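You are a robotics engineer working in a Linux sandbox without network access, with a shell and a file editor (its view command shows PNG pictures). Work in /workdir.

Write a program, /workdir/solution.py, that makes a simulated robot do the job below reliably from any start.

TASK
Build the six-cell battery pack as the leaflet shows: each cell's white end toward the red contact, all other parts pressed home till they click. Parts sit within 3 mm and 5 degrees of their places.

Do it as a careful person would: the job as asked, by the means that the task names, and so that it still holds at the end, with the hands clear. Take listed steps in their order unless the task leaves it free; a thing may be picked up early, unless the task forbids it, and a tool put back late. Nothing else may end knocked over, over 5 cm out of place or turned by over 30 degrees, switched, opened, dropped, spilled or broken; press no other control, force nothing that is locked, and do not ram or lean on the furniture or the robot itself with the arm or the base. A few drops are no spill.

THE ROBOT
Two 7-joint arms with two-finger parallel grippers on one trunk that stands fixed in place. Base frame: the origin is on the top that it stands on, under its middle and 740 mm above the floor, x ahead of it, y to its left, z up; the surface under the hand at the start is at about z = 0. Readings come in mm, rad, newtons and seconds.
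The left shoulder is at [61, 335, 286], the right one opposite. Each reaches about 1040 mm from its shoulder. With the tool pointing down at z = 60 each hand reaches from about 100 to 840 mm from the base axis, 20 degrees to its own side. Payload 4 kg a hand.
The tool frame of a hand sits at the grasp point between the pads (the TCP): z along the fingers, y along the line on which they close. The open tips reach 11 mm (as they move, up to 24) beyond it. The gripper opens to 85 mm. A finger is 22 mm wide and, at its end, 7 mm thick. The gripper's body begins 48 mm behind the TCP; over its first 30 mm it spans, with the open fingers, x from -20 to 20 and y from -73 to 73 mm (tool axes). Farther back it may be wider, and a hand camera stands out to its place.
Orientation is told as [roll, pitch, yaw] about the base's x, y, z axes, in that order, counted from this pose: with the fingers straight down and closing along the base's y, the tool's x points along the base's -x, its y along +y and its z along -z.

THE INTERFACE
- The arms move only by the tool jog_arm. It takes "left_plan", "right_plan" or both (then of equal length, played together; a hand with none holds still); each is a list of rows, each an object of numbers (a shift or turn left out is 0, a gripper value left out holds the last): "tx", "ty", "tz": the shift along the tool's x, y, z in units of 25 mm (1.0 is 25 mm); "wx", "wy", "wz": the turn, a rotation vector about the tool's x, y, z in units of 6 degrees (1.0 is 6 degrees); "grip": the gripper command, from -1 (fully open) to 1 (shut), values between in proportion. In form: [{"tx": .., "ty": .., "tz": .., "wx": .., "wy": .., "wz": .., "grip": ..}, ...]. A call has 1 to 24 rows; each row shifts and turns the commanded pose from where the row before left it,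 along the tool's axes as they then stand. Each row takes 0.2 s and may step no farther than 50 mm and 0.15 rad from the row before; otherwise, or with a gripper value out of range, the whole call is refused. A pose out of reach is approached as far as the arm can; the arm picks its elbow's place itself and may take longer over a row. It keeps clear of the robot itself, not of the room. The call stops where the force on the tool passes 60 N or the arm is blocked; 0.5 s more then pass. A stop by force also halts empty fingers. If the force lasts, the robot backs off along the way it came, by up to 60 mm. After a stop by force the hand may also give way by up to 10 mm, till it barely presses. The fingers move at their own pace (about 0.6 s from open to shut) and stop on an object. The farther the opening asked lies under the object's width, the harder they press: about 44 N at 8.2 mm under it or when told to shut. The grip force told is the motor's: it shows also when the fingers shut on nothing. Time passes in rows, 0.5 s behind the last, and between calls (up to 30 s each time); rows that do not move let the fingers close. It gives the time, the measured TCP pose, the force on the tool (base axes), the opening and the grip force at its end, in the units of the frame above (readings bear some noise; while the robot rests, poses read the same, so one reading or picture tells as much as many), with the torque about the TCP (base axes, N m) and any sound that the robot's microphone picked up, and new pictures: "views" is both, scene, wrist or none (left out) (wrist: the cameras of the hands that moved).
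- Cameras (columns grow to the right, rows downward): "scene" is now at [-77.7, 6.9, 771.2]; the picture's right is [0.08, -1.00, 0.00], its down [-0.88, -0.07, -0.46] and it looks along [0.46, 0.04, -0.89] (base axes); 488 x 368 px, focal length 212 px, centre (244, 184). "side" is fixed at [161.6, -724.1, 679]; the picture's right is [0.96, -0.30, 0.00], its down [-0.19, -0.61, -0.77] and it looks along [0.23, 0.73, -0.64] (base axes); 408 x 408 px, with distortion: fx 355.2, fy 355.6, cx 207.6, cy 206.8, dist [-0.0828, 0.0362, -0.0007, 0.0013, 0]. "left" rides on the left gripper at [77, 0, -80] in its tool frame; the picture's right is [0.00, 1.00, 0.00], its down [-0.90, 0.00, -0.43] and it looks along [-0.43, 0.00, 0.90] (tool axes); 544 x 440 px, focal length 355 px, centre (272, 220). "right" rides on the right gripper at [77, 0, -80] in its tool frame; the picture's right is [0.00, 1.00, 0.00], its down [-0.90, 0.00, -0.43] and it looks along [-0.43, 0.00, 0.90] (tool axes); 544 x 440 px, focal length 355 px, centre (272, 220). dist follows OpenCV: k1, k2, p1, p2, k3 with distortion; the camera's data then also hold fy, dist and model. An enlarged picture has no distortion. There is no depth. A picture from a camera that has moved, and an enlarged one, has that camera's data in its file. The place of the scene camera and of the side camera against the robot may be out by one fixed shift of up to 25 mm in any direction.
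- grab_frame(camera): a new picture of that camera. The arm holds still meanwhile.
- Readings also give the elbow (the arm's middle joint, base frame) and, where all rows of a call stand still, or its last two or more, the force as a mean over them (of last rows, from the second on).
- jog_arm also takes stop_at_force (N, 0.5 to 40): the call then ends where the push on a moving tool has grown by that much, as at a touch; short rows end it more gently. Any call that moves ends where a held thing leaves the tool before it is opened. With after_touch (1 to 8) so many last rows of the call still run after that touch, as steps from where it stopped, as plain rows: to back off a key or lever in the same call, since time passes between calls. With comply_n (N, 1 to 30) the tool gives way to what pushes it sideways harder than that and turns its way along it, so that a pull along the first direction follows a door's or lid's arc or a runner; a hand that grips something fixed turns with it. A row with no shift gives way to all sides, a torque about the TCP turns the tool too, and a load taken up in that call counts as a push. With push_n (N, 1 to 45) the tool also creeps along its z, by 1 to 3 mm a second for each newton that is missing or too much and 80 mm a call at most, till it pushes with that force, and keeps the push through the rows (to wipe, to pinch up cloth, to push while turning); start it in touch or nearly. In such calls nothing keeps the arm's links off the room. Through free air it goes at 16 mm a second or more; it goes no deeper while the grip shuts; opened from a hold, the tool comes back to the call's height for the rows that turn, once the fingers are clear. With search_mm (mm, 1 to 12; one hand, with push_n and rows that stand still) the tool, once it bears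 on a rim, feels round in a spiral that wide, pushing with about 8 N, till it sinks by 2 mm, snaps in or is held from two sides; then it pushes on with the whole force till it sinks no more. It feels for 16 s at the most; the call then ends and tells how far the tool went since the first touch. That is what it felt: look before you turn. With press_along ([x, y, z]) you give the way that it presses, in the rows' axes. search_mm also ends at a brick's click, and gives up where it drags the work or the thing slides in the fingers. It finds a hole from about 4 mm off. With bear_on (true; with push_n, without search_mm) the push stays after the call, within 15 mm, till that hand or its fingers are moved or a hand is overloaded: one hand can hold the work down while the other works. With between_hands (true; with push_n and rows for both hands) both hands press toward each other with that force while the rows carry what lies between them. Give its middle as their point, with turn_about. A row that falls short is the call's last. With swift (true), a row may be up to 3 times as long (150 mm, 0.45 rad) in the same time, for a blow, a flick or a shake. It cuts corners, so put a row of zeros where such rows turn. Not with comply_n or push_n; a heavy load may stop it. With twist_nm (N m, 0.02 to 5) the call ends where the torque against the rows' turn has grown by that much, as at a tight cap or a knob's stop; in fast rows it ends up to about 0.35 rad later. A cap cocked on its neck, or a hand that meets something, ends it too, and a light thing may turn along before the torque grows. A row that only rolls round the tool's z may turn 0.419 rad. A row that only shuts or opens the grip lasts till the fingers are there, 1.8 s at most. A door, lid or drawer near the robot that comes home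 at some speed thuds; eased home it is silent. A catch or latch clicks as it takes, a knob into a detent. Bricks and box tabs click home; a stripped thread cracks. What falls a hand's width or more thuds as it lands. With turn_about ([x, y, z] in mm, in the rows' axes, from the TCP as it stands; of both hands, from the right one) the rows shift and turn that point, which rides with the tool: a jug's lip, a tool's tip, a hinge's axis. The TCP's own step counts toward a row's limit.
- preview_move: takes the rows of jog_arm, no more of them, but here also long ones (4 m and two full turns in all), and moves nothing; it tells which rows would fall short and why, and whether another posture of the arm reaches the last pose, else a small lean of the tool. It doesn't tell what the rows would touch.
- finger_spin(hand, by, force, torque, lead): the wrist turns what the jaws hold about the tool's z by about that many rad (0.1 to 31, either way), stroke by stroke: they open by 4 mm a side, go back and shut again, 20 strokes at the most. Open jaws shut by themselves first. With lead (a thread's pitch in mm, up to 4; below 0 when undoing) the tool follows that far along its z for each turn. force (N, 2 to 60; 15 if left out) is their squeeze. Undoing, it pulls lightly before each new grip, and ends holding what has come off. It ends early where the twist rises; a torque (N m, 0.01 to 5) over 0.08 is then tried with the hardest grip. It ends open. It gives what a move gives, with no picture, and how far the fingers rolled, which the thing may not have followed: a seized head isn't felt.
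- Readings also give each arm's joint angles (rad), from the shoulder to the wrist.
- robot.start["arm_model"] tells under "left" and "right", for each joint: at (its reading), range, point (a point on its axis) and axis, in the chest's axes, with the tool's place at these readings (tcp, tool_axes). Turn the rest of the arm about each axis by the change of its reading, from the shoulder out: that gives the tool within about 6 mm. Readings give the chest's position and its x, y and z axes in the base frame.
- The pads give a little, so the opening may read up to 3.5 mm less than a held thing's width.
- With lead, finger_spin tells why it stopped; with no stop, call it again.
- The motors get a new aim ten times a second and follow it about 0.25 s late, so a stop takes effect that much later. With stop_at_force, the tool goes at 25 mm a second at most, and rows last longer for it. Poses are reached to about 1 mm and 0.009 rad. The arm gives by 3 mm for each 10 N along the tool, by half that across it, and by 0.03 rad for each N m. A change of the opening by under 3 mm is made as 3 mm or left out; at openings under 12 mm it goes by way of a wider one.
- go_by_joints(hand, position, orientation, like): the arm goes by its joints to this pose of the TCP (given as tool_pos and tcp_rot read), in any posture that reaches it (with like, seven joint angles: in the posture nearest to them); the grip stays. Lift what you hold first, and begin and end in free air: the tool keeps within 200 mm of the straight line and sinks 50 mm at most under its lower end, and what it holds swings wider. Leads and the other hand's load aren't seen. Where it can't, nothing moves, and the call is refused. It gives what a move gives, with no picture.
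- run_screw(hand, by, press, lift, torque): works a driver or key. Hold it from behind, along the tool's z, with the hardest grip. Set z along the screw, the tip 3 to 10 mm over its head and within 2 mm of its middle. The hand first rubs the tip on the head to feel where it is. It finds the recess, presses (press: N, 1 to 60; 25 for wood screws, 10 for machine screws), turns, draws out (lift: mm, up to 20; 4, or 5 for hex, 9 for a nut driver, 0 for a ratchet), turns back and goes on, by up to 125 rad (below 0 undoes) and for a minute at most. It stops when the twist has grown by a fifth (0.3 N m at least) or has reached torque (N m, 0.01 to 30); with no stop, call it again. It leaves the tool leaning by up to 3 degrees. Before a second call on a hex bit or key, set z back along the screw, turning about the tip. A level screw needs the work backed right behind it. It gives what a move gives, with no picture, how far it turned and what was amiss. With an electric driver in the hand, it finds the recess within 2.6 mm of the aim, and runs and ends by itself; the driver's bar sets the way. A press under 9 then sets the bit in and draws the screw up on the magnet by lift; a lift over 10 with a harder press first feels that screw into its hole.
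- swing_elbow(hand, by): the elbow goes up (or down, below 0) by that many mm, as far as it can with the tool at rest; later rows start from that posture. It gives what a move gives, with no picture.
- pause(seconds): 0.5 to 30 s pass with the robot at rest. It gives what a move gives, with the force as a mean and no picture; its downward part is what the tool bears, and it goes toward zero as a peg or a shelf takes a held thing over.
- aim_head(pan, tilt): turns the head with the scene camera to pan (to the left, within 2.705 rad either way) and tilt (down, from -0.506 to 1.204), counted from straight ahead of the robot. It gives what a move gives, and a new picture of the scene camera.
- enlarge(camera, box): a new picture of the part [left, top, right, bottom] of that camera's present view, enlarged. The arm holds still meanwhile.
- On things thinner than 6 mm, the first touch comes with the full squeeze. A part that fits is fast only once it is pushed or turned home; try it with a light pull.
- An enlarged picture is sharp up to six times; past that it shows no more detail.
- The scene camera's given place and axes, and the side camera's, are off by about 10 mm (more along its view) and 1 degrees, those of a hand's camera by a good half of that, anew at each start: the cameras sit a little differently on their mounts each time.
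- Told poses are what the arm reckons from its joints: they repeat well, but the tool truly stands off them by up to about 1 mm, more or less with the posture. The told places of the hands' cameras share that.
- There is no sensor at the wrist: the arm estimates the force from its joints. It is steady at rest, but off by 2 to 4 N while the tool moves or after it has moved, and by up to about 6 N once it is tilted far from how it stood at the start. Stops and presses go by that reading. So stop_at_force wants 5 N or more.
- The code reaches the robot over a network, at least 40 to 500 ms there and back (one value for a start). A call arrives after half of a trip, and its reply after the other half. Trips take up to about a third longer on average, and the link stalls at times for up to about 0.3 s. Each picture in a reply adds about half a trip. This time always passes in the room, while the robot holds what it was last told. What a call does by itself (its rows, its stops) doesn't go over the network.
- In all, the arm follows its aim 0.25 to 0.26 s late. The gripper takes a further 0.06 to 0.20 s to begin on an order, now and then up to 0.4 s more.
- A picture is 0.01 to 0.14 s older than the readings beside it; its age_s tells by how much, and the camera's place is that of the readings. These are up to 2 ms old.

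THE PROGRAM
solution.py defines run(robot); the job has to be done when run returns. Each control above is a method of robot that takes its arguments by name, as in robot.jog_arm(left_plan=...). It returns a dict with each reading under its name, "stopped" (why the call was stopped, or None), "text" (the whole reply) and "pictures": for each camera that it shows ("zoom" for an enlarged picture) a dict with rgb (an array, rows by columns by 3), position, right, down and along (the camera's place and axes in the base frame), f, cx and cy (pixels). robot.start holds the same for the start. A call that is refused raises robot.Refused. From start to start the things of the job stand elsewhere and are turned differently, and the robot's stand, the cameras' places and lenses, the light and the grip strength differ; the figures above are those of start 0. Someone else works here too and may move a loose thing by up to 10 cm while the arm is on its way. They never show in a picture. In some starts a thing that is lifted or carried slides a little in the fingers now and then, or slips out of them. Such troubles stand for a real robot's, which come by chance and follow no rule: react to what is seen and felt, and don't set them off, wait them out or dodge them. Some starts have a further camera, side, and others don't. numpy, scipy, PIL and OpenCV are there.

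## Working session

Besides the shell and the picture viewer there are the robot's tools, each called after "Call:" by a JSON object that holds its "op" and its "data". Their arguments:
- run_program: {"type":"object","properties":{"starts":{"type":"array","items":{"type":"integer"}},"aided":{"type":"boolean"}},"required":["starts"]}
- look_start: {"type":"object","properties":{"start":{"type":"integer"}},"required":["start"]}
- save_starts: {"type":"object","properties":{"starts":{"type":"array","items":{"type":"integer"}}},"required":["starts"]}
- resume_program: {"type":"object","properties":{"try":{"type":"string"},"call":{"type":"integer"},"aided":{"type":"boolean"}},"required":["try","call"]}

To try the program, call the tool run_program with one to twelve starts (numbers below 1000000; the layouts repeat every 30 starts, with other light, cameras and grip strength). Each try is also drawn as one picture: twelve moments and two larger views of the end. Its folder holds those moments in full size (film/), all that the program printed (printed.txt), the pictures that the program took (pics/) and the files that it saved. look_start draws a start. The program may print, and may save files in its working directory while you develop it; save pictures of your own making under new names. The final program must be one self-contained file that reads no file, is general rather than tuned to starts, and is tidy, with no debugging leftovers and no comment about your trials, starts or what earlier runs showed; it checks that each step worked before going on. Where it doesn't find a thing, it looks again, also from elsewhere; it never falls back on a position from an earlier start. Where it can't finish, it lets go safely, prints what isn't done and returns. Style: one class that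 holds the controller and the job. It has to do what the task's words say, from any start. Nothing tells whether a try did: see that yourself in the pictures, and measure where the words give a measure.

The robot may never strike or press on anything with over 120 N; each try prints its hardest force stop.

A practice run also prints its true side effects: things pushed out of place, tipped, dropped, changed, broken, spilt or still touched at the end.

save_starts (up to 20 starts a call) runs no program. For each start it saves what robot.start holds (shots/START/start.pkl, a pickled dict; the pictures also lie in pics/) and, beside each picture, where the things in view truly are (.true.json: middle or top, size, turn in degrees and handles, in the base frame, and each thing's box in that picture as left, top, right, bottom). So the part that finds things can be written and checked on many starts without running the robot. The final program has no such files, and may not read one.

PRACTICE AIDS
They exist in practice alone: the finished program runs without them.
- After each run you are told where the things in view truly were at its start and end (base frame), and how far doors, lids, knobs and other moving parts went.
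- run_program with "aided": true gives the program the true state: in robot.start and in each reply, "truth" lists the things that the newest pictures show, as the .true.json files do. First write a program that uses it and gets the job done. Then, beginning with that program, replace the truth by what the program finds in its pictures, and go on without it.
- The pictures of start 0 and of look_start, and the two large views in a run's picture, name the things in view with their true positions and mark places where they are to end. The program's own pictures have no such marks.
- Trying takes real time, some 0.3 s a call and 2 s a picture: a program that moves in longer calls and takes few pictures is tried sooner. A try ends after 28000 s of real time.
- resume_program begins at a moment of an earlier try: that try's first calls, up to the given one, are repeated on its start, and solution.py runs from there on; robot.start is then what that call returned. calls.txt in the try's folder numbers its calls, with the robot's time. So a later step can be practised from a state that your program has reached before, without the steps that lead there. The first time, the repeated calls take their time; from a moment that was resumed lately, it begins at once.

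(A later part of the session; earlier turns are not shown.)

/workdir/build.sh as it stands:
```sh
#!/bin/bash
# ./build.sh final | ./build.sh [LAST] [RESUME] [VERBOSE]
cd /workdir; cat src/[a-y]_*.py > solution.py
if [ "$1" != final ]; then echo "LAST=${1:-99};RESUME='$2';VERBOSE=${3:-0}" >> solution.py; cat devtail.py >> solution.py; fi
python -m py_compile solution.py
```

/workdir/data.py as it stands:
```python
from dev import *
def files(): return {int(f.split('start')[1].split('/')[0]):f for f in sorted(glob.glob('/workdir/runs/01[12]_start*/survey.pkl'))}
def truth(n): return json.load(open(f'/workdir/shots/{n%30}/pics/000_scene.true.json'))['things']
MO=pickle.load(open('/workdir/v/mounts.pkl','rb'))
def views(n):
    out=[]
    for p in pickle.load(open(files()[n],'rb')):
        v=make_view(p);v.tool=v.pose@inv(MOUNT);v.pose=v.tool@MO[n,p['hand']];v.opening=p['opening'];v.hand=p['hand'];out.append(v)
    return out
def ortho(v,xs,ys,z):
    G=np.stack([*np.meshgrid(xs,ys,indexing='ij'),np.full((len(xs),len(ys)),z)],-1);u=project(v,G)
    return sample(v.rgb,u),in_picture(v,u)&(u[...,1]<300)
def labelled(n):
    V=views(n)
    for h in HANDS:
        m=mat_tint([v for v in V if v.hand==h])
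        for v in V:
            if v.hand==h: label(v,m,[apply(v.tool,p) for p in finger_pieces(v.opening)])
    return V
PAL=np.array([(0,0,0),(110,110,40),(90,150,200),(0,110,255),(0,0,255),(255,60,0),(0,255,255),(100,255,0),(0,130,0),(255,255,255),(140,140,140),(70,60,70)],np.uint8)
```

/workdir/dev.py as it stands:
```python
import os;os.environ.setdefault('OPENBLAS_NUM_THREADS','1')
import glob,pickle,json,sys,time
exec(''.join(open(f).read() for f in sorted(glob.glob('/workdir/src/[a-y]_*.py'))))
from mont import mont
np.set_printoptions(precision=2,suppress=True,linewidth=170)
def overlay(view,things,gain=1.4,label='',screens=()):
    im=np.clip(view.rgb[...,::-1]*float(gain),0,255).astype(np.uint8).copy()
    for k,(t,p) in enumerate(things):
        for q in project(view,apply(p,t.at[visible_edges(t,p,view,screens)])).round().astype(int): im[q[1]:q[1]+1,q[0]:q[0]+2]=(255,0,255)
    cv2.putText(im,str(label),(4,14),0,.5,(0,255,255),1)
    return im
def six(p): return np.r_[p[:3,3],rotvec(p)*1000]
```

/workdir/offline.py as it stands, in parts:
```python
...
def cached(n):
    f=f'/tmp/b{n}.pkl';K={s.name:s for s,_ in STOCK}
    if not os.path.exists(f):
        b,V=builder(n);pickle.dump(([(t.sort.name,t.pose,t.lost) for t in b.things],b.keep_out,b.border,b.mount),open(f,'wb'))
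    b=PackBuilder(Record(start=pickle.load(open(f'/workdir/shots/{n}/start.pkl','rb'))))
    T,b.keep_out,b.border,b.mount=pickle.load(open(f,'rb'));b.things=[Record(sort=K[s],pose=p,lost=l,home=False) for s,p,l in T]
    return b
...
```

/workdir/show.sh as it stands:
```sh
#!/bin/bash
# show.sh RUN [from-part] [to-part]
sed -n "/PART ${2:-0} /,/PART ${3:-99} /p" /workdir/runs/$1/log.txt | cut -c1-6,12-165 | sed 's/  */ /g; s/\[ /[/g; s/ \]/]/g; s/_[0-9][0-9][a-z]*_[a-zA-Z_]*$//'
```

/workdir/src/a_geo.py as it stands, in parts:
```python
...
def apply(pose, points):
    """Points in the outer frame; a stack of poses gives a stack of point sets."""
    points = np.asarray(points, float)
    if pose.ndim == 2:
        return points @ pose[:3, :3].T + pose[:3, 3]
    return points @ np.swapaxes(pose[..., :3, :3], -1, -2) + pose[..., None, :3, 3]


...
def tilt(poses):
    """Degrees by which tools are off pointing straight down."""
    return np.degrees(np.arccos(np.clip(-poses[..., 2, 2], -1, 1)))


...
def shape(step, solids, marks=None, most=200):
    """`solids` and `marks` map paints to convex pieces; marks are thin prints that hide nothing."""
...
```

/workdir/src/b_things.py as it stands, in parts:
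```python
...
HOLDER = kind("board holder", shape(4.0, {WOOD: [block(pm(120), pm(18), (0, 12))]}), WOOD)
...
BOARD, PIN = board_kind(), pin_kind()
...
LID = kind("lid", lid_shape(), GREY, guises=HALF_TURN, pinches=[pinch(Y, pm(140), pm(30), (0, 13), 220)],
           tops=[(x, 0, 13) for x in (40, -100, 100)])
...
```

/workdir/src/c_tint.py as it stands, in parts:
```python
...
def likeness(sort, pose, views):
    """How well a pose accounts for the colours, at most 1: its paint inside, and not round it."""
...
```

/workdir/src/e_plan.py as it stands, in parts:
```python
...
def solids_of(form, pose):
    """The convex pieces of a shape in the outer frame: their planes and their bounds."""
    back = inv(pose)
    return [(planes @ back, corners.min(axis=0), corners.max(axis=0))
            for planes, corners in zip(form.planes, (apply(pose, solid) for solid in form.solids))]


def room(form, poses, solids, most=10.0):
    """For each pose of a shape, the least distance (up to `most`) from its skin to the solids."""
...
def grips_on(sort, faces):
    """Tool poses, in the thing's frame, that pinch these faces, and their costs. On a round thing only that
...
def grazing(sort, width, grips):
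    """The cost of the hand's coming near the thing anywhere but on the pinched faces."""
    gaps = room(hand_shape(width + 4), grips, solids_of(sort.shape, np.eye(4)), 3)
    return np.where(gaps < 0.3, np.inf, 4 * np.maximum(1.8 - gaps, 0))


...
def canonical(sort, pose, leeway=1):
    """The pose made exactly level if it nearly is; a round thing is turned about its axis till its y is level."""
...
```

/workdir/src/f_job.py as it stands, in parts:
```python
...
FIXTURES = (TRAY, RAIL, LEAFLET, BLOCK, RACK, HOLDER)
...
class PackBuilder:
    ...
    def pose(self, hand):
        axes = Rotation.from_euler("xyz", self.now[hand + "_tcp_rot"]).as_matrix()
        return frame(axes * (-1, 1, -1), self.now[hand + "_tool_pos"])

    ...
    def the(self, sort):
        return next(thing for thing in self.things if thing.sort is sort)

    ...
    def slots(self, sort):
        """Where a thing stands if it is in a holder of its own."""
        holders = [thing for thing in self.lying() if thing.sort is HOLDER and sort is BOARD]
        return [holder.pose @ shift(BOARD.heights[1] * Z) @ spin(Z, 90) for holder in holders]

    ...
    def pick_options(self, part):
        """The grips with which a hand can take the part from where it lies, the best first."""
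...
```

```bash
cd /workdir && cat src/c_see.py src/c_tint.py
```

```text
# --------------------------------------------------------------------------
# Seeing: pictures, and shapes fitted to their edges
# --------------------------------------------------------------------------

MOUNT = frame(np.array([[0, 1, 0], [-0.9028, 0, -0.4301], [-0.4301, 0, 0.9028]]).T, (77.0, 0, -80.5))
FINE = (2.2, 1.4, 0.9, 0.6, 0.4, 0.4)


def make_view(picture, correction=np.eye(4)):
    u, _, v = np.linalg.svd(np.column_stack([picture[k] for k in ("right", "down", "along")]))
    return Record(pose=frame(u @ v, picture["position"]) @ correction, f=picture["f"], rgb=picture["rgb"],
                  centre=np.array([picture["cx"], picture["cy"]]) - 0.5, size=np.array(picture["rgb"].shape[1::-1]),
                  screens=[], cache={})


def project(view, points):
    local = apply(inv(view.pose), points)
    return local[..., :2] / np.maximum(local[..., 2:], 1.0) * view.f + view.centre


def on_level(view, pixels, height):
    """Where the rays through these pixels meet a level plane."""
    flat = (np.asarray(pixels) - view.centre) / view.f
    rays = np.concatenate([flat, np.ones_like(flat[..., :1])], axis=-1) @ view.pose[:3, :3].T
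    return view.pose[:3, 3] + rays * (height - view.pose[2, 3]) / np.minimum(rays[..., 2:], -1e-3)


def in_picture(view, pixels, margin=3):
    return np.all((pixels >= margin) & (pixels <= view.size - 1 - margin), axis=-1)


def sample(image, pixels):
    pixels = np.asarray(pixels, np.float32)
    return cv2.remap(image, pixels[..., 0], pixels[..., 1], cv2.INTER_LINEAR, borderMode=cv2.BORDER_REPLICATE)


def smoothed(view, blur):
    """The picture on a scale on which the grain is alike in light and dark."""
    blur = round(2 ** (round(2 * np.log2(blur)) / 2), 2)
    if blur not in view.cache:
        view.cache[blur] = cv2.GaussianBlur(16 * np.sqrt(view.rgb.astype(np.float32) + 8), (0, 0), blur)
    return view.cache[blur]


def visible_edges(thing, pose, view, screens=()):
    """Indices of the edge samples of a thing that a view should show."""
    eye = view.pose[:3, 3]
    to_eye = apply(inv(pose), eye) - thing.at
    first, second = (np.sum(n * to_eye, axis=1) > 0 for n in (thing.first, thing.second))
    sharp = np.sum(thing.first * thing.second, axis=1) < 0.9
    points = apply(pose, thing.at)
    index = np.flatnonzero(((first != second) | (first & sharp)) & in_picture(view, project(view, points)))
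    for screen in ((thing, pose), *screens, *view.screens):
        index = index[~screened(*screen, points[index], eye)]
    return index


def edge_normals(view, points, along):
    pixels = project(view, points)
    tangent = unit(project(view, points + 0.1 * along) - pixels)
    return pixels, np.stack([tangent[..., 1], -tangent[..., 0]], axis=-1)


def find_edges(view, pixels, normals, reach):
    """Offset along each normal to the likeliest picture edge within reach (pixels), and its contrast."""
    step = max(0.5, reach / 12)
    offsets = np.arange(-np.ceil(reach / step) - 2, np.ceil(reach / step) + 2.5) * step
    image = smoothed(view, max(0.7, step))
    line = pixels[:, None] + offsets[:, None] * normals[:, None]
    side = 1.5 * max(1.0, step) * normals[:, None, ::-1] * (1, -1)
    profile = sum(sample(image, line + k * side) for k in (-1, 0, 1)) / 3
    slope = np.linalg.norm(profile[:, 2:] - profile[:, :-2], axis=2) * max(1.0, 0.5 / step + 0.5) / 2
    middle = slope[:, 1:-1]
    peaks = (middle >= slope[:, 2:]) & (middle > slope[:, :-2]) & (middle > 1.5)
    merit = peaks * np.sqrt(middle) * np.exp(-0.5 * (offsets[2:-2] / (0.6 * reach)) ** 2)
    best, rows = merit.argmax(axis=1), np.arange(len(pixels))
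    a, b, c = (slope[rows, best + k] for k in range(3))
    offset = offsets[2:-2][best] + step * np.clip(0.5 * (a - c) / np.minimum(a - 2 * b + c, -1e-6), -1, 1)
    return offset, b * peaks[rows, best]


def fit(thing, pose, views, reaches, slack=(10, 10, 10, 0.5, 0.5, 0.5), screens=(), basis=np.eye(3)):
    """Move a shape onto the edges in the views, searching as far as `reaches` says (mm) in turn.

    `slack` is how far the pose is expected to be out: along and about the axes of `basis`.
    Gives the pose and the share of the shape's edges that the pictures bear out."""
    things = thing if isinstance(thing, list) else [thing] * len(views)
    total, borne, seen = np.zeros(6), 0.0, 0
    stiffness = np.diag(1 / np.square(np.array(slack, float)))
    pivot = things[0].middle
    for number, reach in enumerate(reaches):
        middle = apply(pose, pivot)
        if number % 2 == 0:
            indices = [visible_edges(t, pose, v, screens) for t, v in zip(things, views)]
        rows, borne, seen = [], 0.0, 0
        for one, view, index in zip(things, views, indices):
            if len(index) < 3:
                continue
            points = apply(pose, one.at[index])
            pixels, normals = edge_normals(view, points, one.along[index] @ pose[:3, :3].T)
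            scale = view.f / apply(inv(view.pose), points)[:, 2]
            wide = max(reach * np.median(scale), 1.5)
            offset, contrast = find_edges(view, pixels, normals, wide)
            across = np.column_stack([normals, -np.sum(normals * (pixels - view.centre), axis=1) / view.f])
            across = across @ view.pose[:3, :3].T * scale[:, None]
            jacobian = np.hstack([across @ basis, np.cross(points - middle, across) @ basis])
            trust = np.minimum(contrast / 5, 1)
            rows.append(np.column_stack([jacobian, offset, trust, np.full(len(index), wide)]))
            borne += np.sum(np.minimum(contrast / 3, 1) * (np.abs(offset) < np.maximum(0.25 * scale, 0.9)))
            seen += len(index)
        if not rows:
            return pose, 0.0
        rows = np.vstack(rows)
        jacobian, offset, trust, wide = rows[:, :6], rows[:, 6], rows[:, 7], rows[:, 8]
        change = np.zeros(6)
        for tight in (0.6, 0.4, 0.3):
            weight = trust / (1 + ((offset - jacobian @ change) / (tight * wide)) ** 2) / np.maximum(wide, 2) ** 2
            weighted = jacobian * weight[:, None]
            change = np.linalg.solve(weighted.T @ jacobian + stiffness, weighted.T @ offset - stiffness @ total)
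        total += change
        pose = shift(basis @ change[:3]) @ turn(basis @ change[3:], middle) @ pose
    return pose, borne / max(seen, 1)


def edge_maps(view, blur):
    """Contrast across each of eight directions, levelled so that faint edges count too."""
    key = ("edges", blur)
    if key not in view.cache:
        image = smoothed(view, blur)
        gx, gy = (cv2.Sobel(image, cv2.CV_32F, *order) * (blur / 8) for order in ((1, 0), (0, 1)))
        xx, yy, xy = (np.sum(a * b, axis=2) for a, b in ((gx, gx), (gy, gy), (gx, gy)))
        strength, angle = np.sqrt(xx + yy), 0.5 * np.arctan2(2 * xy, xx - yy)
        level = strength / (strength + 4)
        view.cache[key] = np.stack([level * np.cos(angle - k * np.pi / 8) ** 8 for k in range(8)])
    return view.cache[key]


def edge_score(view, points, along, blur):
    """Mean contrast under each of a stack of edge sample sets."""
    pixels, normals = edge_normals(view, points, along)
    sector = np.round(np.arctan2(normals[..., 1], normals[..., 0]) * 8 / np.pi).astype(int) % 8
    spot = np.clip(pixels.round().astype(int), 0, view.size - 1)
    return np.mean(edge_maps(view, blur)[sector, spot[..., 1], spot[..., 0]] * in_picture(view, pixels), axis=-1)


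def nudged(form, pose, view, screens, reach, basis=np.eye(3)):
    """The two poses, shifted along the x and y of `basis` by up to `reach`, whose edges lie best on the picture's."""
    index = visible_edges(form, pose, view, screens)
    index = index[::len(index) // 200 + 1]
    if len(index) < 5:
        return []
    points, along = apply(pose, form.at[index]), form.along[index] @ pose[:3, :3].T
    offsets = grid(*[np.arange(-reach, reach + 0.1, 0.6)] * 2) @ basis[:, :2].T
    blur = float(np.clip(round(0.4 * view.f / apply(inv(view.pose), points)[:, 2].mean()), 1, 3))
    offsets = offsets[np.argsort(-edge_score(view, points + offsets[:, None], along, blur))]
    others = offsets[np.linalg.norm(offsets - offsets[0], axis=1) > 1.5]
    return [shift(offset) @ pose for offset in (offsets[0], *others[:1])]


def line_of_sight(view, point):
    """Axes with z from the camera to the point and y across the picture."""
    return tool(point, view.pose[:3, 0], point - view.pose[:3, 3])[:3, :3]


def find_pads(view, pads):
    """Rough pose of the finger pads in a view whose frame is the tool's."""
    index = visible_edges(pads, np.eye(4), view)[::4]
    offsets = grid(*[np.arange(-n, n + 1, step) for n, step in ((14, 1.4), (14, 1.4), (30, 3))]) @ MOUNT[:3, :3].T
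    scores = edge_score(view, pads.at[index] + offsets[:, None], pads.along[index], 2.0)
    fits = [fit(pads, shift(offsets[k]), [view], (1.2, 0.8, 0.5, 0.4), (5, 5, 5, 0.01, 0.01, 0.01))
            for k in np.argsort(-scores)[:5]]
    return max(fits, key=lambda found: found[1])


# --------------------------------------------------------------------------
# Finding things by their colours
# --------------------------------------------------------------------------

def tints(rgb):
    """Log ratios of red and blue to green, and the log of the brightness."""
    log = np.log(cv2.GaussianBlur(rgb.astype(np.float32), (0, 0), 0.8) + 4)
    return np.dstack([log[..., 0] - log[..., 1], log[..., 2] - log[..., 1], log.max(axis=2)])


def mat_tint(views):
    """The tint of the bench's mat, which sets a camera's white balance."""
    seen = np.vstack([tints(view.rgb)[::4, ::4].reshape(-1, 3) for view in views])
    seen = seen[(seen[:, 0] < -0.12) & (seen[:, 1] > seen[:, 0]) & (seen[:, 2] > 3.6)]
    return np.median(seen, axis=0)


def paint_table():
    """The paint for each tint counted from the mat's, in steps of 0.01 from -2."""
    tracks = {MAT: [(-0.03, 0), (0.06, -0.03)], GREY: [(0.3, 0.03), (0.35, -0.04)],
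              WOOD: [(0.5, -0.2), (0.63, -0.47), (0.78, -0.9)], ORANGE: [(0.72, -0.24), (0.85, -0.45), (1.05, -1.2)],
              RED: [(0.8, 0.02), (1.45, -0.12), (1.99, -0.3)], BLUE: [(0.1, 0.33), (-0.27, 0.55), (-0.6, 0.8)],
              YELLOW: [(0.45, -0.62), (0.5, -1.4), (0.55, -1.99)], GREEN: [(-0.17, -0.15), (-0.5, -0.22), (-1.2, -0.3)],
              PCB: [(0.02, -0.24), (-0.4, -0.55), (-0.8, -0.8)]}
    distances = []
    for track in tracks.values():
        line = cv2.polylines(np.ones((400, 400), np.uint8), [np.int32(np.array(track) * 100 + 200)], False, 0)
        distances.append(cv2.distanceTransform(line, cv2.DIST_L2, 5))
    return np.where(np.min(distances, axis=0) < 25, np.array(list(tracks))[np.argmin(distances, axis=0)], UNSEEN)


def reward_table():
    """What it says for a pose that a spot of one paint shows as another."""
    table = np.full((15, 15), -1.0, np.float32)
    table[:, [WOOD, TAKEN]] = -0.5
    table[[WOOD, METAL, PAPER], WOOD + 1:] = -0.2
    for paint, shown in {WHITE: {GREY: 0.4}, GREY: {BLACK: 0.7, WHITE: -0.3}, BLACK: {GREY: 0.6},
                         METAL: {WHITE: 0.6, GREY: 0.6, BLACK: 0.3, MAT: -0.3}, PAPER: {WHITE: 1, GREY: 0.5},
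                         GREEN: {PCB: 0.3, WHITE: -0.2, GREY: -0.2}, PCB: {GREEN: 0.5, GREY: -0.2, BLACK: 0},
                         WOOD: {ORANGE: 0.3}, ORANGE: {RED: 0.3}}.items():
        table[paint, list(shown)] = list(shown.values())
    np.fill_diagonal(table, 1)
    table[:, UNSEEN] = table[UNSEEN] = 0
    return table


PAINT_TABLE, REWARD = paint_table().astype(np.uint8), reward_table()


def outline(view, points, margin=0):
    """Mask of the pixels that a convex piece covers, and `margin` pixels round it."""
    mask, local = np.zeros(view.rgb.shape[:2], np.uint8), apply(inv(view.pose), points)
    ahead, behind = local[local[:, 2] >= 10], local[local[:, 2] < 10, None]
    if len(ahead):
        cut = behind + (ahead - behind) * (10 - behind[..., 2:]) / (ahead - behind)[..., 2:]
        local = np.vstack([ahead, *cut])
        corners = cv2.convexHull((local[:, :2] / local[:, 2:] * view.f + view.centre).round().astype(np.int32))
        cv2.polylines(cv2.fillConvexPoly(mask, corners, 1), [corners], True, 1, 2 * round(margin) + 1)
    return mask > 0


def label(view, mat, hiding):
    """Give each pixel its paint; those behind the `hiding` pieces count as unseen."""
    tint = tints(view.rgb) - mat
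    index = np.clip(tint[..., :2] * 100 + 200, 0, 399).astype(int)
    paint, light = PAINT_TABLE[index[..., 1], index[..., 0]], tint[..., 2]
    paint[(paint == GREY) & (light > -0.05)] = WHITE
    paint[((paint == GREY) & (light < -0.9)) | ((paint == WOOD) & (light < -1.05)) | (light < -1.5)] = BLACK
    square = np.ones((3, 3), np.uint8)
    solid = cv2.dilate(paint, square) == cv2.erode(paint, square)
    paint[(cv2.dilate(solid.astype(np.uint8), square) == 0) & (paint != PCB)] = UNSEEN
    for piece in hiding:
        paint[outline(view, piece, view.f / 120)] = UNSEEN
    paint[[0, -1]] = paint[:, [0, -1]] = UNSEEN
    view.paint = paint


def pixels_per_mm(view, point):
    return view.f / max(apply(inv(view.pose), point)[2], 20.0)


def showing(views, form, pose):
    """The views that show the middle of a thing, or would with a small move."""
    middle = apply(pose, form.middle)
    return [view for view in views
            if in_picture(view, project(view, middle), -0.6 * form.radius * pixels_per_mm(view, middle))]


def strike_out(views, form, pose):
    """Take the pixels that a thing accounts for out of the search for others."""
    for view in views:
        margin = 3.5 * pixels_per_mm(view, apply(pose, form.middle))
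        for paint, piece in form.painted:
            own = REWARD[paint] > (-0.3 if paint in (UNSEEN, GREEN) else 0.35)
            own[[UNSEEN, MAT]] = False
            view.paint[outline(view, apply(pose, piece), margin) & own[view.paint]] = TAKEN


def paint_score(form, poses, views, count):
    """For each pose: the area that shows the right paint less that which doesn't, and the area seen."""
    spots, normals, paints = form.spots[:count].astype(np.float32), form.normals[:count], form.paints[:count]
    spots4 = np.vstack([spots.T, np.ones(len(spots), np.float32)])
    net, seen = np.zeros((2, len(poses)))
    for view in views:
        local = inv(view.pose) @ poses
        middle = local[:, :3, :3] @ form.middle + local[:, :3, 3]
        near = np.flatnonzero(np.all(np.abs(middle[:, :2] * view.f + (view.centre - view.size / 2) * middle[:, 2:])
                                     < view.size / 2 * middle[:, 2:] + form.radius * view.f, axis=1))
        points = local[near, :3].astype(np.float32) @ spots4
        scale = view.f / np.maximum(points[:, 2], 1)
        u, v = (np.clip(points[:, k] * scale + np.float32(view.centre[k] + 0.5), 0, view.size[k] - 1).astype(np.int32)
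                for k in (0, 1))
        shown = view.paint[v, u]
        facing = np.maximum(-np.einsum("nij,ni->nj", local[near, :3, :3], unit(middle[near])) @ normals.T, 0)
        net[near] += np.sum(facing * REWARD[paints, shown], axis=1)
        seen[near] += np.sum(facing * (shown > 0), axis=1)
    return net * form.area / len(spots), seen * form.area / len(spots)


def climb(form, poses, views, spread, rounds=14, basis=np.eye(3), floor=-1.5):
    """Improve each pose by shrinking random steps of `spread` along and about the axes of `basis`."""
    random, tries = np.random.default_rng(0), 24
    for size in np.geomspace(1, 0.06, rounds):
        steps = random.normal(size=(len(poses), tries, 6)) * spread * size * (random.random((1, tries, 6)) < 0.6)
        steps[:, 0] = 0
        steps, trial = steps.reshape(-1, 6), np.repeat(poses, tries, axis=0)
        middle = apply(trial, form.middle[None])[:, 0]
        moves = stack(steps[:, 3:] @ basis.T, middle + steps[:, :3] @ basis.T)
        trial[:, :3, 3] -= middle
        trial = moves @ trial
        trial[:, 2, 3] += np.maximum(floor - apply(trial, form.corners)[..., 2].min(axis=1), 0)
        net = paint_score(form, trial, views, 150 if size > 0.25 else 500)[0].reshape(-1, tries)
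        poses = trial.reshape(-1, tries, 4, 4)[np.arange(len(poses)), net.argmax(axis=1)]
    return poses[np.argsort(-net.max(axis=1))]


def likeness(sort, pose, views):
    """How well a pose accounts for the colours, at most 1: its paint inside, and not round it."""
    net, seen = (value[0] for value in paint_score(sort.shape, pose[None], views, 3000))
    stray = ring = 0
    for view in showing(views, sort.shape, pose):
        scale, corners = pixels_per_mm(view, apply(pose, sort.shape.middle)), apply(pose, sort.shape.corners)
        shown = view.paint[outline(view, corners, 4.5 * scale + 1) & ~outline(view, corners, 1.5 * scale + 1)]
        stray, ring = stray + np.sum(shown == sort.paint), ring + len(shown)
    return net / (seen + 0.12 * sort.shape.area) - stray / max(ring, 1)


def best_fit(sort, starts, views, slack, screens=(), basis=np.eye(3), reaches=FINE):
    """The fit, from several starts, that edges and colours together bear out best."""
    return max((fit(sort.shape, start, views, reaches, slack, screens, basis) for start in starts),
               key=lambda found: found[1] + likeness(sort, found[0], views) / 2)


def fit_together(sort, pose, views, slack, screens):
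    """Fit a thing to views that may each be out by a small shift; gives the views as corrected, too."""
    form, views = sort.shape, [Record(**vars(view)) for view in views]
    pose, _ = fit(form, pose, views, FINE, slack, screens)
    for reach in (3, 0):
        for view in views:
            basis = line_of_sight(view, apply(pose, form.middle))
            own, _ = max((fit(form, start, [view], FINE[2:5], (1, 1, 0.3, 1e-5, 1e-5, 1e-5), screens, basis)
                          for start in nudged(form, pose, view, screens, reach, basis) or [pose]), key=lambda found: found[1])
            view.pose = pose @ inv(own) @ view.pose
        pose, support = fit(form, pose, views, FINE[2:], slack, screens)
    return Record(pose=pose, support=support, views=views, merit=support + likeness(sort, pose, views) / 2)


def borne_out(sort, pose, support, views):
    """Whether edges and colours together show that the thing is there."""
    return support > 0.4 and support + likeness(sort, pose, views) > 0.7


def seeds(sort, views, allowed):
    """Resting poses at all places where the pictures show the thing's paint."""
    form, poses = sort.shape, []
    pitch = np.clip(form.radius / 8, 3, 14)
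    turns = np.array([spin(Z, a) for a in np.arange(0, 360, 30 if form.radius < 20 else 12 if form.radius < 60 else 6)])
    for rest, height in itertools.product(sort.rests, sort.heights):
        lying = rest @ shift(-form.middle)
        level = height - apply(lying, form.corners)[:, 2].min()
        places = []
        for view in views:
            _, parts, sizes, _ = cv2.connectedComponentsWithStats(np.uint8(REWARD[sort.paint] > 0.35)[view.paint])
            scale = view.f / (view.pose[2, 3] - level)
            fitting = (sizes[:, 4] > 0.01 * form.area * scale ** 2) & (
                (sizes[:, 2:4].max(axis=1) < 5 * form.radius * scale) | (form.radius > 60))
            stride = max(1, int(pitch * scale / 2))
            rows, columns = np.nonzero((fitting[parts] & (parts > 0))[::stride, ::stride])
            places.append(on_level(view, np.column_stack([columns, rows]) * stride, level))
        places = np.vstack(places)
        places = np.unique((places[allowed(places), :2] / pitch).round(), axis=0) * pitch
        found = np.tile(turns @ lying, (len(places), 1, 1))
        found[:, :3, 3] += np.repeat(np.column_stack([places, np.full(len(places), level)]), len(turns), axis=0)
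        poses.append(found)
    return np.vstack(poses)


def spread_of(sort, may_lean):
    """The first steps of a climb."""
    radius = sort.shape.radius
    step = np.clip(radius / 10, 3, 8)
    return np.array([step, step, *(may_lean * np.array([step, 0.35 if radius < 60 else 0.03, 0.35])), step / radius])


def search(sort, views, allowed, spread, places=5):
    """Poses of a kind of thing at the likeliest places where `allowed` holds, the best first."""
    form, poses, found = sort.shape, seeds(sort, views, allowed), []
    for count, keep in ((30, 4000), (150, 4000)):
        net = np.concatenate([paint_score(form, part, views, count)[0]
                              for part in np.array_split(poses, len(poses) // 5000 + 1)])
        poses = poses[np.argsort(-net)[:keep]]
    while len(poses) and len(found) < places:
        middles = apply(poses, form.middle[None])[:, 0]
        near = np.linalg.norm(middles - middles[0], axis=1) < np.clip(0.9 * form.radius, 14, 60)
        group, poses = poses[near], poses[~near]
        starts = []
        while len(group) and len(starts) < 5:
            starts.append(group[0])
            group = group[np.einsum("nij,ij->n", group[:, :3, :3], group[0, :3, :3]) < 2.7]
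        pose = climb(form, np.array(starts), showing(views, form, starts[0]), spread)[0]
        found.append(max((pose @ guise for guise in sort.guises), key=lambda pose: likeness(sort, pose, views)))
    return sorted(found, key=lambda pose: -likeness(sort, pose, views))


def mat_border(views):
    """Lines round the mat, as planes, and its greatest x and y."""
    seen = []
    for view in views:
        _, parts, sizes, _ = cv2.connectedComponentsWithStats((view.paint == MAT).astype(np.uint8))
        rows, columns = np.nonzero(((sizes[:, 4] > 0.04 * parts.size)[parts] & (parts > 0))[::4, ::4])
        seen.append(on_level(view, np.column_stack([columns, rows]) * 4, 0)[:, :2])
    hull = ConvexHull(np.vstack(seen))
    return np.insert(hull.equations, 2, 0, axis=1), *hull.max_bound


def contact_side(pose, views, screens):
    """The turn that brings the narrow face of a fuse that has the two contacts to the top; None if unsure."""
    sides = [spin(X, angle) for angle in range(0, 360, 90)]
    spots = grid((-0.4, 0, 0.4), (-5.7, -5, -4.3, -1.5, 0, 1.5, 4.3, 5, 5.7), (9.5,))
    marks = []
    for side in sides:
        points, seen = apply(pose @ side, spots), []
        for view in views:
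            eye, pixels = view.pose[:3, 3], project(view, points)
            facing = unit(eye - points.mean(axis=0)) @ (pose @ side)[:3, 2]
            if facing > 0.25 and in_picture(view, pixels).all() and not any(
                    screened(*screen, points, eye).any() for screen in screens + view.screens):
                left, middle, right = np.log(sample(view.rgb, pixels[None]).reshape(3, 3, 3, 3).mean(axis=(0, 2)) + 8)
                seen.append((facing, min(np.linalg.norm(left - middle), np.linalg.norm(right - middle))
                             - np.linalg.norm(left - right) / 2))
        marks.append(max(seen, default=(0, np.nan))[1])
    marks = np.array(marks)
    shown = np.sort(marks[~np.isnan(marks)])
    if len(shown) and shown[-1] > 0.1 + (max(shown[-2], 0) if len(shown) > 1 else 0):
        return sides[np.nanargmax(marks)]
    return sides[np.argmax(np.isnan(marks))] if len(shown) == 3 and shown[-1] < 0.04 else None


def slide_between(form, grip, before, after):
    """How far a held thing has slid along the fingers from one picture of their camera to another; None if it
    no longer looks the same."""
    pose, slides = before.tool @ inv(grip), np.arange(-16, 57) / 4
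    shown = np.any([outline(before, apply(pose, solid)) for solid in form.solids], axis=0)
    for screen, place in before.screens:
        shown &= ~np.any([outline(before, apply(place, solid), 3) for solid in screen.solids], axis=0)
    pixels = np.argwhere(shown)[::shown.sum() // 8000 + 1, ::-1]
    if len(pixels) < 100:
        return None
    middle = apply(pose, form.middle)
    moves = project(before, middle + slides[:, None] * before.tool[:3, 2]) - project(before, middle)
    places = (pixels + moves[:, None] - before.centre) * after.f / before.f + after.centre
    match = np.corrcoef(sample(edge_maps(before, 2.0)[4], pixels[None]), sample(edge_maps(after, 2.0)[4], places))[0, 1:]
    return slides[np.argmax(match)] if match.max() > 0.45 else None
```

```bash
cd /workdir && cat offline.py && ./build.sh final && cat > /tmp/t1.py <<'E'
from fake import *
for n in (5,16):
    b=cached(n)
    for t in b.things:
        if not t.lost: t.pose=canonical(t.sort,t.pose)
    p=b.the(BOARD);print(n,p.pose.round(2),b.slots(BOARD)[0].round(2))
    o=b.pick_options(p);print(len(o),[(round(x.cost,1),x.hand,x.width) for x in o[:5]])
    for t in b.things:
        if t.sort not in FIXTURES and t is not p and t.sort is not LID: t.lost=True
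    o=b.pick_options(p);print(len(o),[(round(x.cost,1),x.hand,x.width) for x in o[:5]])
for f in BOARD.pinches:
    g,c=grips_on(BOARD,f);k=np.flatnonzero(tilt(g)<1);print(len(g),len(k),np.isfinite(grazing(BOARD,f.width,g[k])).sum())
E
cp /tmp/t1.py t1.py; python t1.py
```

```text
from data import *
def builder(n):
    f=f'/tmp/b{n}.pkl'
    start=pickle.load(open(f'/workdir/shots/{n}/start.pkl','rb'))
    b=PackBuilder(Record(start=start));V=[]
    for p in pickle.load(open(files()[n],'rb')):
        b.now=dict(b.now);b.now[p['hand']+'_opening']=p['opening'];V.append(b.view_of(p['hand'],p))
    b.survey=lambda t=0:V[2:] if not t else []
    b.robot.start=dict(start,pictures={v.hand:p for v,p in zip(V,pickle.load(open(files()[n],'rb'))[:2])})
    b.find_bench();return b,V
def plans(n):
    t=time.time();b=cached(n);print(n,'stock',round(time.time()-t),[x.sort.name for x in b.things if x.lost],end=' ')
    for sort,seats in leaflet_steps():
        part=next(x for x in b.things if x.sort is sort and not x.home);t=time.time()
        if part.lost: part.home=True;continue
        part.pose=canonical(sort,part.pose)
        try:
            p=b.plan_pick(part,seats);c=b.seating(p.hand,part,seats,p.width,p.grip[None],.5)[0][0];m='D'
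            if not np.isfinite(c):
                h=b.plan_handover(p.hand,part,p.width,p.grip,b.takeovers(OTHER[p.hand],part,seats),.8);m,c=('H%d'%h.width,h.cost) if h else ('RELAY',0)
            print('%s:%s%d t%d %.0f%s %.0f(%ds)|'%(sort.name.split()[-1][:2],p.hand[0],p.width,tilt(p.pose@p.grip),p.cost,m,c,time.time()-t),end='')
        except Mishap as e: print(sort.name,'FAIL',apply(part.pose,sort.shape.middle),end='|')
        part.pose,part.home=b.the(TRAY).pose@seats[0],True
    print(flush=True)
def cached(n):
    f=f'/tmp/b{n}.pkl';K={s.name:s for s,_ in STOCK}
    if not os.path.exists(f):
        b,V=builder(n);pickle.dump(([(t.sort.name,t.pose,t.lost) for t in b.things],b.keep_out,b.border,b.mount),open(f,'wb'))
    b=PackBuilder(Record(start=pickle.load(open(f'/workdir/shots/{n}/start.pkl','rb'))))
    T,b.keep_out,b.border,b.mount=pickle.load(open(f,'rb'));b.things=[Record(sort=K[s],pose=p,lost=l,home=False) for s,p,l in T]
    return b
if __name__=='__main__':
    for n in sys.argv[1:]: plans(int(n))
5 [[  0.97   0.02   0.24 504.58]
 [  0.02  -1.     0.02 -78.72]
 [  0.24  -0.01  -0.97  15.42]
 [  0.     0.     0.     1.  ]] [[  1.    -0.02   0.   502.69]
 [  0.02   1.     0.   -87.96]
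 [  0.     0.     1.     8.3 ]
 [  0.     0.     0.     1.  ]]
0 []
0 []
16 [[  0.96   0.01   0.28 531.09]
 [  0.01  -1.     0.01 -42.4 ]
 [  0.28  -0.    -0.96  19.43]
 [  0.     0.     0.     1.  ]] [[  1.     0.01   0.   531.39]
 [ -0.01   1.     0.   -46.3 ]
 [  0.     0.     1.     8.3 ]
 [  0.     0.     0.     1.  ]]
0 []
0 []
17092 756 756
20344 902 482
1980 0 0
```

```bash
cd /workdir && cat data.py; python - <<'E'
import json,glob
print(open(glob.glob('/workdir/shots/5/pics/*scene*.true.json')[0]).read()[:1500])
E
```

```text
from dev import *
def files(): return {int(f.split('start')[1].split('/')[0]):f for f in sorted(glob.glob('/workdir/runs/01[12]_start*/survey.pkl'))}
def truth(n): return json.load(open(f'/workdir/shots/{n%30}/pics/000_scene.true.json'))['things']
MO=pickle.load(open('/workdir/v/mounts.pkl','rb'))
def views(n):
    out=[]
    for p in pickle.load(open(files()[n],'rb')):
        v=make_view(p);v.tool=v.pose@inv(MOUNT);v.pose=v.tool@MO[n,p['hand']];v.opening=p['opening'];v.hand=p['hand'];out.append(v)
    return out
def ortho(v,xs,ys,z):
    G=np.stack([*np.meshgrid(xs,ys,indexing='ij'),np.full((len(xs),len(ys)),z)],-1);u=project(v,G)
    return sample(v.rgb,u),in_picture(v,u)&(u[...,1]<300)
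def labelled(n):
    V=views(n)
    for h in HANDS:
        m=mat_tint([v for v in V if v.hand==h])
        for v in V:
            if v.hand==h: label(v,m,[apply(v.tool,p) for p in finger_pieces(v.opening)])
    return V
PAL=np.array([(0,0,0),(110,110,40),(90,150,200),(0,110,255),(0,0,255),(255,60,0),(0,255,255),(100,255,0),(0,130,0),(255,255,255),(140,140,140),(70,60,70)],np.uint8)
{"time_s": 0.0, "things": [{"name": "lithium cell", "centre": [310.0, 286.0, 17.0], "size": [65.0, 18.0, 18.0], "yaw": -87.0, "tilt": 10, "foot_top_z": [6.0, 28.0], "box": [141, 195, 160, 202]}, {"name": "lithium cell", "centre": [358.0, 288.0, 17.0], "size": [65.0, 18.0, 18.0], "yaw": 93.0, "tilt": 10, "foot_top_z": [6.0, 28.0], "box": [142, 184, 161, 190]}, {"name": "lithium cell", "centre": [406.0, 290.0, 17.0], "size": [65.0, 18.0, 18.0], "yaw": -87.0, "tilt": 10, "foot_top_z": [6.0, 28.0], "box": [143, 173, 161, 180]}, {"name": "lithium cell", "centre": [314.0, 194.0, 17.0], "size": [65.0, 18.0, 18.0], "yaw": 93.0, "tilt": 10, "foot_top_z": [6.0, 28.0], "box": [166, 193, 185, 199]}, {"name": "lithium cell", "centre": [362.0, 196.0, 17.0], "size": [65.0, 18.0, 18.0], "yaw": 93.0, "tilt": 10, "foot_top_z": [6.0, 28.0], "box": [167, 182, 185, 188]}, {"name": "lithium cell", "centre": [410.0, 198.0, 17.0], "size": [65.0, 18.0, 18.0], "yaw": -87.0, "tilt": 10, "foot_top_z": [6.0, 28.0], "box": [167, 171, 185, 177]}, {"name": "blue contact bridge", "centre": [555.0, -178.0, 3.0], "size": [5.0, 52.0, 19.0], "yaw": 176.0, "tilt": 90, "foot_top_z": [0.0, 5.0], "box": [260, 141, 272, 145]}, {"name": "red contact bridge", "centre": [561.0, -404.0, 3.0], "size": [5.0, 52.0, 19.0], "yaw": -55.0, "tilt": 90, "foot_top_z": [0.0, 5.0], "box": [310, 135, 321, 145]}, {"name": "white contact bridge", "centre":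 [307.0, 70.0, 3.0], "size": [5.0, 52.0, 19.0], "yaw": 37.0, "tilt": 90, "foot_to
```

```bash
cd /workdir && cat > t1.py <<'E'
from fake import *
for n in range(30):
    b=cached(n);V=labelled(n)
    for v in V: v.screens=[]
    p=b.the(BOARD);s=b.slots(BOARD)[0]
    tr=[t for t in truth(n) if 'board' in t['name'] and 'holder' not in t['name']]
    print(n,[(t['centre'],t['tilt']) for t in tr],'found',None if p.lost else (apply(p.pose,BOARD.shape.middle).round(),p.pose[2,2].round(2),round(likeness(BOARD,p.pose,V),2)),'slot',round(likeness(BOARD,s,V),2), 'clash', None if p.lost else room(BOARD.shape,p.pose,solids_of(HOLDER.shape,b.the(HOLDER).pose)).round(1))
E
python t1.py
```

```text
0 [([556.0, 43.0, 4.0], 90)] found (array([554.,  44.,   6.]), np.float64(-0.25), np.float64(0.73)) slot -0.37 clash [-3.4]Traceback (most recent call last):
  File "/workdir/t1.py", line 3, in <module>
    b=cached(n);V=labelled(n)
  File "/workdir/offline.py", line 28, in cached
    b,V=builder(n);pickle.dump(([(t.sort.name,t.pose,t.lost) for t in b.things],b.keep_out,b.border,b.mount),open(f,'wb'))
        ~~~~~~~^^^
  File "/workdir/offline.py", line 6, in builder
    for p in pickle.load(open(files()[n],'rb')):
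                              ~~~~~~~^^^
KeyError: 1
```

```bash
cd /workdir && sed -i 's/for n in range(30):/for n in sorted(files()):/' t1.py && python t1.py | sed 's/np.float64//g; s/array//g'
```

```text
0 [([556.0, 43.0, 4.0], 90)] found (([554.,  44.,   6.]), (-0.25), (0.73)) slot -0.37 clash [-3.4]
3 [([534.0, 257.0, 4.0], 90)] found (([533., 258.,   4.]), (0.16), (0.77)) slot -0.42 clash [10.]
5 [([503.0, -88.0, 21.0], 0)] found (([508., -79.,   3.]), (-0.97), (0.26)) slot 0.11 clash [-5.8]
6 [([475.0, -88.0, 8.0], 52)] found (([472., -88.,  13.]), (0.52), (0.66)) slot -0.47 clash [10.]
9 [([517.0, 87.0, 21.0], 0)] found (([519.,  86.,  21.]), (1.0), (0.19)) slot 0.19 clash [-3.5]
13 [([507.0, -9.0, 4.0], 90)] found (([505.,  -3.,   9.]), (0.36), (0.72)) slot -0.38 clash [1.2]
16 [([533.0, -47.0, 21.0], 0)] found (([535., -42.,   7.]), (-0.96), (0.08)) slot -0.01 clash [-5.7]
17 [([518.0, 66.0, 21.0], 0)] found (([520.,  67.,  21.]), (1.0), (0.17)) slot 0.17 clash [-3.7]
18 [([441.0, 28.0, 21.0], 0)] found (([442.,  42.,  10.]), (-0.99), (0.07)) slot 0.13 clash [-5.2]
19 [([477.0, 2.0, 21.0], 0)] found (([478.,   4.,  21.]), (1.0), (0.23)) slot 0.23 clash [-3.7]
21 [([506.0, 187.0, 13.0], 98)] found (([507., 187.,  10.]), (-0.62), (0.79)) slot -0.39 clash [1.]
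22 [([445.0, 63.0, 8.0], 112)] found (([446.,  65.,   6.]), (-0.27), (0.78)) slot -0.37 clash [-0.2]
24 [([471.0, 33.0, 21.0], 0)] found (([472.,  32.,  21.]), (1.0), (0.18)) slot 0.18 clash [-3.7]
27 [([523.0, 275.0, 21.0], 0)] found (([527., 272.,   7.]), (-0.95), (0.34)) slot 0.22 clash [-6.]
29 [([535.0, 19.0, 9.0], 119)] found (([536.,  14.,   9.]), (-0.3), (0.52)) slot -0.43 clash [-1.9]
```

```bash
cd /workdir && rm /tmp/b*.pkl; cat > t2.py <<'E'
from offline import *
for n in sorted(files()):
    t=time.time();b=cached(n);print(n,round(time.time()-t),[x.sort.name for x in b.things if x.lost],flush=True)
E
nohup python t2.py > /tmp/t2.log 2>&1 &
cd /workdir; ./show.sh 022_start2 11 13 | head -60; ls runs/022_start2 | head -5; cat runs/022_start*/printed.txt
```

```text
 810.7 PART 11 thermal switch
 832.2 locate True [266.9 -255.1 3. -121.9 -11. -121.9] moved [1.5 6.9] sup 0.94 like 0.74 o065
 832.2 examine True o066
 832.2 PICK left w 19.0 cost 2.3 tilt 0 tip [-2.2 0. -10.7] appr [-1. 0. -0.]
 850.5 refit l [0.9 -0.9 1.1] [0. -0. 0.] (100 100 100) o067
 854.8 shut l 18.9
 856.4 hold l w 19.0 slide 0.0 moved [-0.6 0.2 1.1] [0.6 -0.2 0.3] (82) o068
 856.4 HANDOVER from left w 19.0 cost 4.4 tip [6. 0. 3.3] at [320. 160. 80.]
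 874.0 refit r [0.5 0.4 0.3] [-0. 0. 0.5] (98 98 98) o069
 879.3 shut r 18.9
 887.5 hold r w 19.0 slide 0.0 moved [-0.8 -0. 1.1] [-0.6 0.5 -0.3] (91) o070
 887.5 INSERT right
 894.7 sight r [-0.4 -0.2 -0.7] [-0. 0. -0.1] (87 87 54) o071
 899.2 cmd r {'push_n': 18} [420.9, 191.0, 49.8] F [-4.9, -6.8, 17.7] w 18.9 heard: snap
 905.4 inserted, click 1
 905.4 PART 12 yellow fuse
 918.0 relate [1.1 -0.8 0.1]
 918.0 locate True [532.3 -73. 3.1 -1.8 90. 1.8] moved [1.1 4.5] sup 0.98 like 0.83 o072
 932.5 examine True o073
 932.5 MISHAP 74 Mishap('there is no room to grip it') 
 951.9 relate [-0.1 -0.1 -0.1]
 951.9 locate True [532.5 -73.1 2.9 -2. 90. 2.] moved [0.4 0.2] sup 0.97 like 0.83 o075
 971.1 examine True o076
 971.1 MISHAP 77 Mishap('there is no room to grip it') 
 996.0 relate [1.2 -1. 0.1]
 996.0 locate True [532.3 -73. 3.1 -1.8 90. 1.8] moved [0.3 0.2] sup 0.98 like 0.83 o078
1019.2 examine True o079
1019.2 MISHAP 80 Mishap('there is no room to grip it') 
1038.4 relate [1.3 -0.8 0.1]
1038.4 locate True [532.3 -73. 3.1 -1.8 90. 1.8] moved [0. 0.] sup 0.98 like 0.83 o081
1051.1 examine True o082
1051.1 MISHAP 83 Mishap('there is no room to grip it') 
1070.3 relate [1.1 -0.9 0.1]
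1070.3 locate True [532.3 -73. 3.1 -1.8 90. 1.8] moved [0. 0.] sup 0.99 like 0.83 o084
1080.0 examine False o085
1080.0 MISHAP 86 Mishap('there is no room to grip it') 
1085.6 relate [1.1 -1. 0.1]
1085.6 locate True [532.3 -73. 3.1 -1.8 90. 1.8] moved [0. 0.] sup 0.98 like 0.83 o087
1100.2 examine True o088
1100.2 MISHAP 89 Mishap('there is no room to grip it') 
1121.2 relate [1.3 -1. 0.1]
1121.2 locate True [532.3 -73. 3.1 -1.8 90. 1.8] moved [0. 0.] sup 0.97 like 0.83 o090
1134.3 examine True o091
1134.3 MISHAP 92 Mishap('there is no room to grip it') 
1143.8 go l [179. 267. 350.] tilt 33 q [-0. 0. -0.5 1.9 0. 1.8 -0.1] dq 0.5
1153.7 relate [0.2 -0.2 -0.1]
1153.7 locate True [532.5 -73.1 2.9 -2. 90. 2.] moved [0.3 0.2] sup 0.98 like 0.83 o093
1184.4 examine True o094
1184.4 MISHAP 95 Mishap('there is no room to grip it') 
1205.8 relate [0.1 1.1 -0.1]
1205.8 locate True [532.4 -73.1 2.9 -1.9 90. 1.9] moved [0.1 0.1] sup 0.97 like 0.84 o096
1220.7 examine True o097
1220.7 MISHAP 98 Mishap('there is no room to grip it') 
1226.0 relate [-0.1 -0.2 -0.]
1226.0 locate True [532.4 -73.1 3. -1.9 90. 1.9] moved [0. 0.] sup 0.99 like 0.84 o099
1243.8 examine True o100
1243.8 MISHAP 101 Mishap('there is no room to grip it') 
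1261.9 relate [0.1 -0.2 -0.]
1261.9 locate True [532.4 -73.1 3. -2. 90. 2.] moved [0. 0.] sup 0.97 like 0.83 o102
1281.1 examine True o103
calls.txt
film
film.png
log.txt
mishap074.pkl
16 placed; blue bridge: it slipped out of the fingers; blue bridge: it slipped out of the fingers; pin: it slipped out of the fingers; The pack is built. real 1422
16 placed; red bridge: it slipped out of the fingers; cell: it slipped out of the fingers; The pack is built. real 1043
16 placed; red bridge: it slipped out of the fingers; board: it did not go home; board: there is no room to grip it; board: there is no room to grip it; board: there is no room to grip it; board: there is no room to grip it; pin: the fingers did not get hold of it; pin: there is no room to grip it; pin: there is no room to grip it; pin: there is no room to grip it; pin: there is no room to grip it; pin: the fingers did not get hold of it; pin: there is no room to grip it; pin: the fingers did not get hold of it; pin: the fingers did not get hold of it; pin: it slipped out of the fingers; pin: it slipped  real 1609
12 placed; yellow fuse: there is no room to grip it; yellow fuse: there is no room to grip it; yellow fuse: there is no room to grip it; yellow fuse: there is no room to grip it; yellow fuse: there is no room to grip it; yellow fuse: there is no room to grip it; yellow fuse: there is no room to grip it; yellow fuse: there is no room to grip it; yellow fuse: there is no room to grip it; yellow fuse: there is no room to grip it; yellow fuse: there is no room to grip it; yellow fuse: there is no room to grip it; yellow fuse: there is no room to grip it; yellow fuse: there is no room to grip it; Not done: ye real 1007
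16 placed; The pack is built. real 1178
13 placed; white bridge: it slipped out of the fingers; cell: it slipped out of the fingers; lid: it caught on the rim of its seat; lid: it caught on the rim of its seat; lid: it caught on the rim of its seat; lid: it caught on the rim of its seat; lid: it caught on the rim of its seat; lid: it caught on the rim of its seat; lid: it caught on the rim of its seat; lid: it caught on the rim of its seat; lid: it caught on the rim of its seat; lid: it caught on the rim of its seat; Not done: lid, pin, pin real 1612
```

```bash
cd /workdir && ls runs/022_start2/ | grep -E "o07[23]" ; python mont.py runs/022_start2/o073*.jpg -c 1 -s 1; cat mont.py
```

```text
o072_12fus_locate.jpg
o072_12fus_locate.pkl
o073_12fus_exam.jpg
import sys,cv2,numpy as np
def mont(files,out,cols=2,rot=False,scale=1.0,gain=1.0):
    ims=[cv2.imread(f) if isinstance(f,str) else f for f in files]
    ims=[cv2.resize(i,None,fx=scale,fy=scale,interpolation=cv2.INTER_AREA if scale<1 else cv2.INTER_CUBIC) for i in ims]
    if rot: ims=[i[::-1,::-1] for i in ims]
    H=max(i.shape[0] for i in ims);W=max(i.shape[1] for i in ims)
    rows=(len(ims)+cols-1)//cols
    o=np.zeros((H*rows,W*cols,3),np.uint8)
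    for k,i in enumerate(ims):
        i=np.clip(i*gain,0,255).astype(np.uint8).copy()
        if isinstance(files[k],str): cv2.putText(i,files[k].split('/')[-1][:-4],(4,14),0,0.5,(0,255,255),1)
        o[k//cols*H:k//cols*H+i.shape[0],k%cols*W:k%cols*W+i.shape[1]]=i
    cv2.imwrite(out,o)
if __name__=='__main__':
    import argparse
    a=argparse.ArgumentParser();a.add_argument('f',nargs='+');a.add_argument('-c',type=int,default=2);a.add_argument('-r',action='store_true');a.add_argument('-s',type=float,default=1);a.add_argument('-g',type=float,default=1);a.add_argument('-o',default='/workdir/v/a.png')
    a=a.parse_args();a.f=[f for f in a.f if f.endswith(('png','jpg'))];mont(a.f,a.o,a.c,a.r,a.s,a.g)
```

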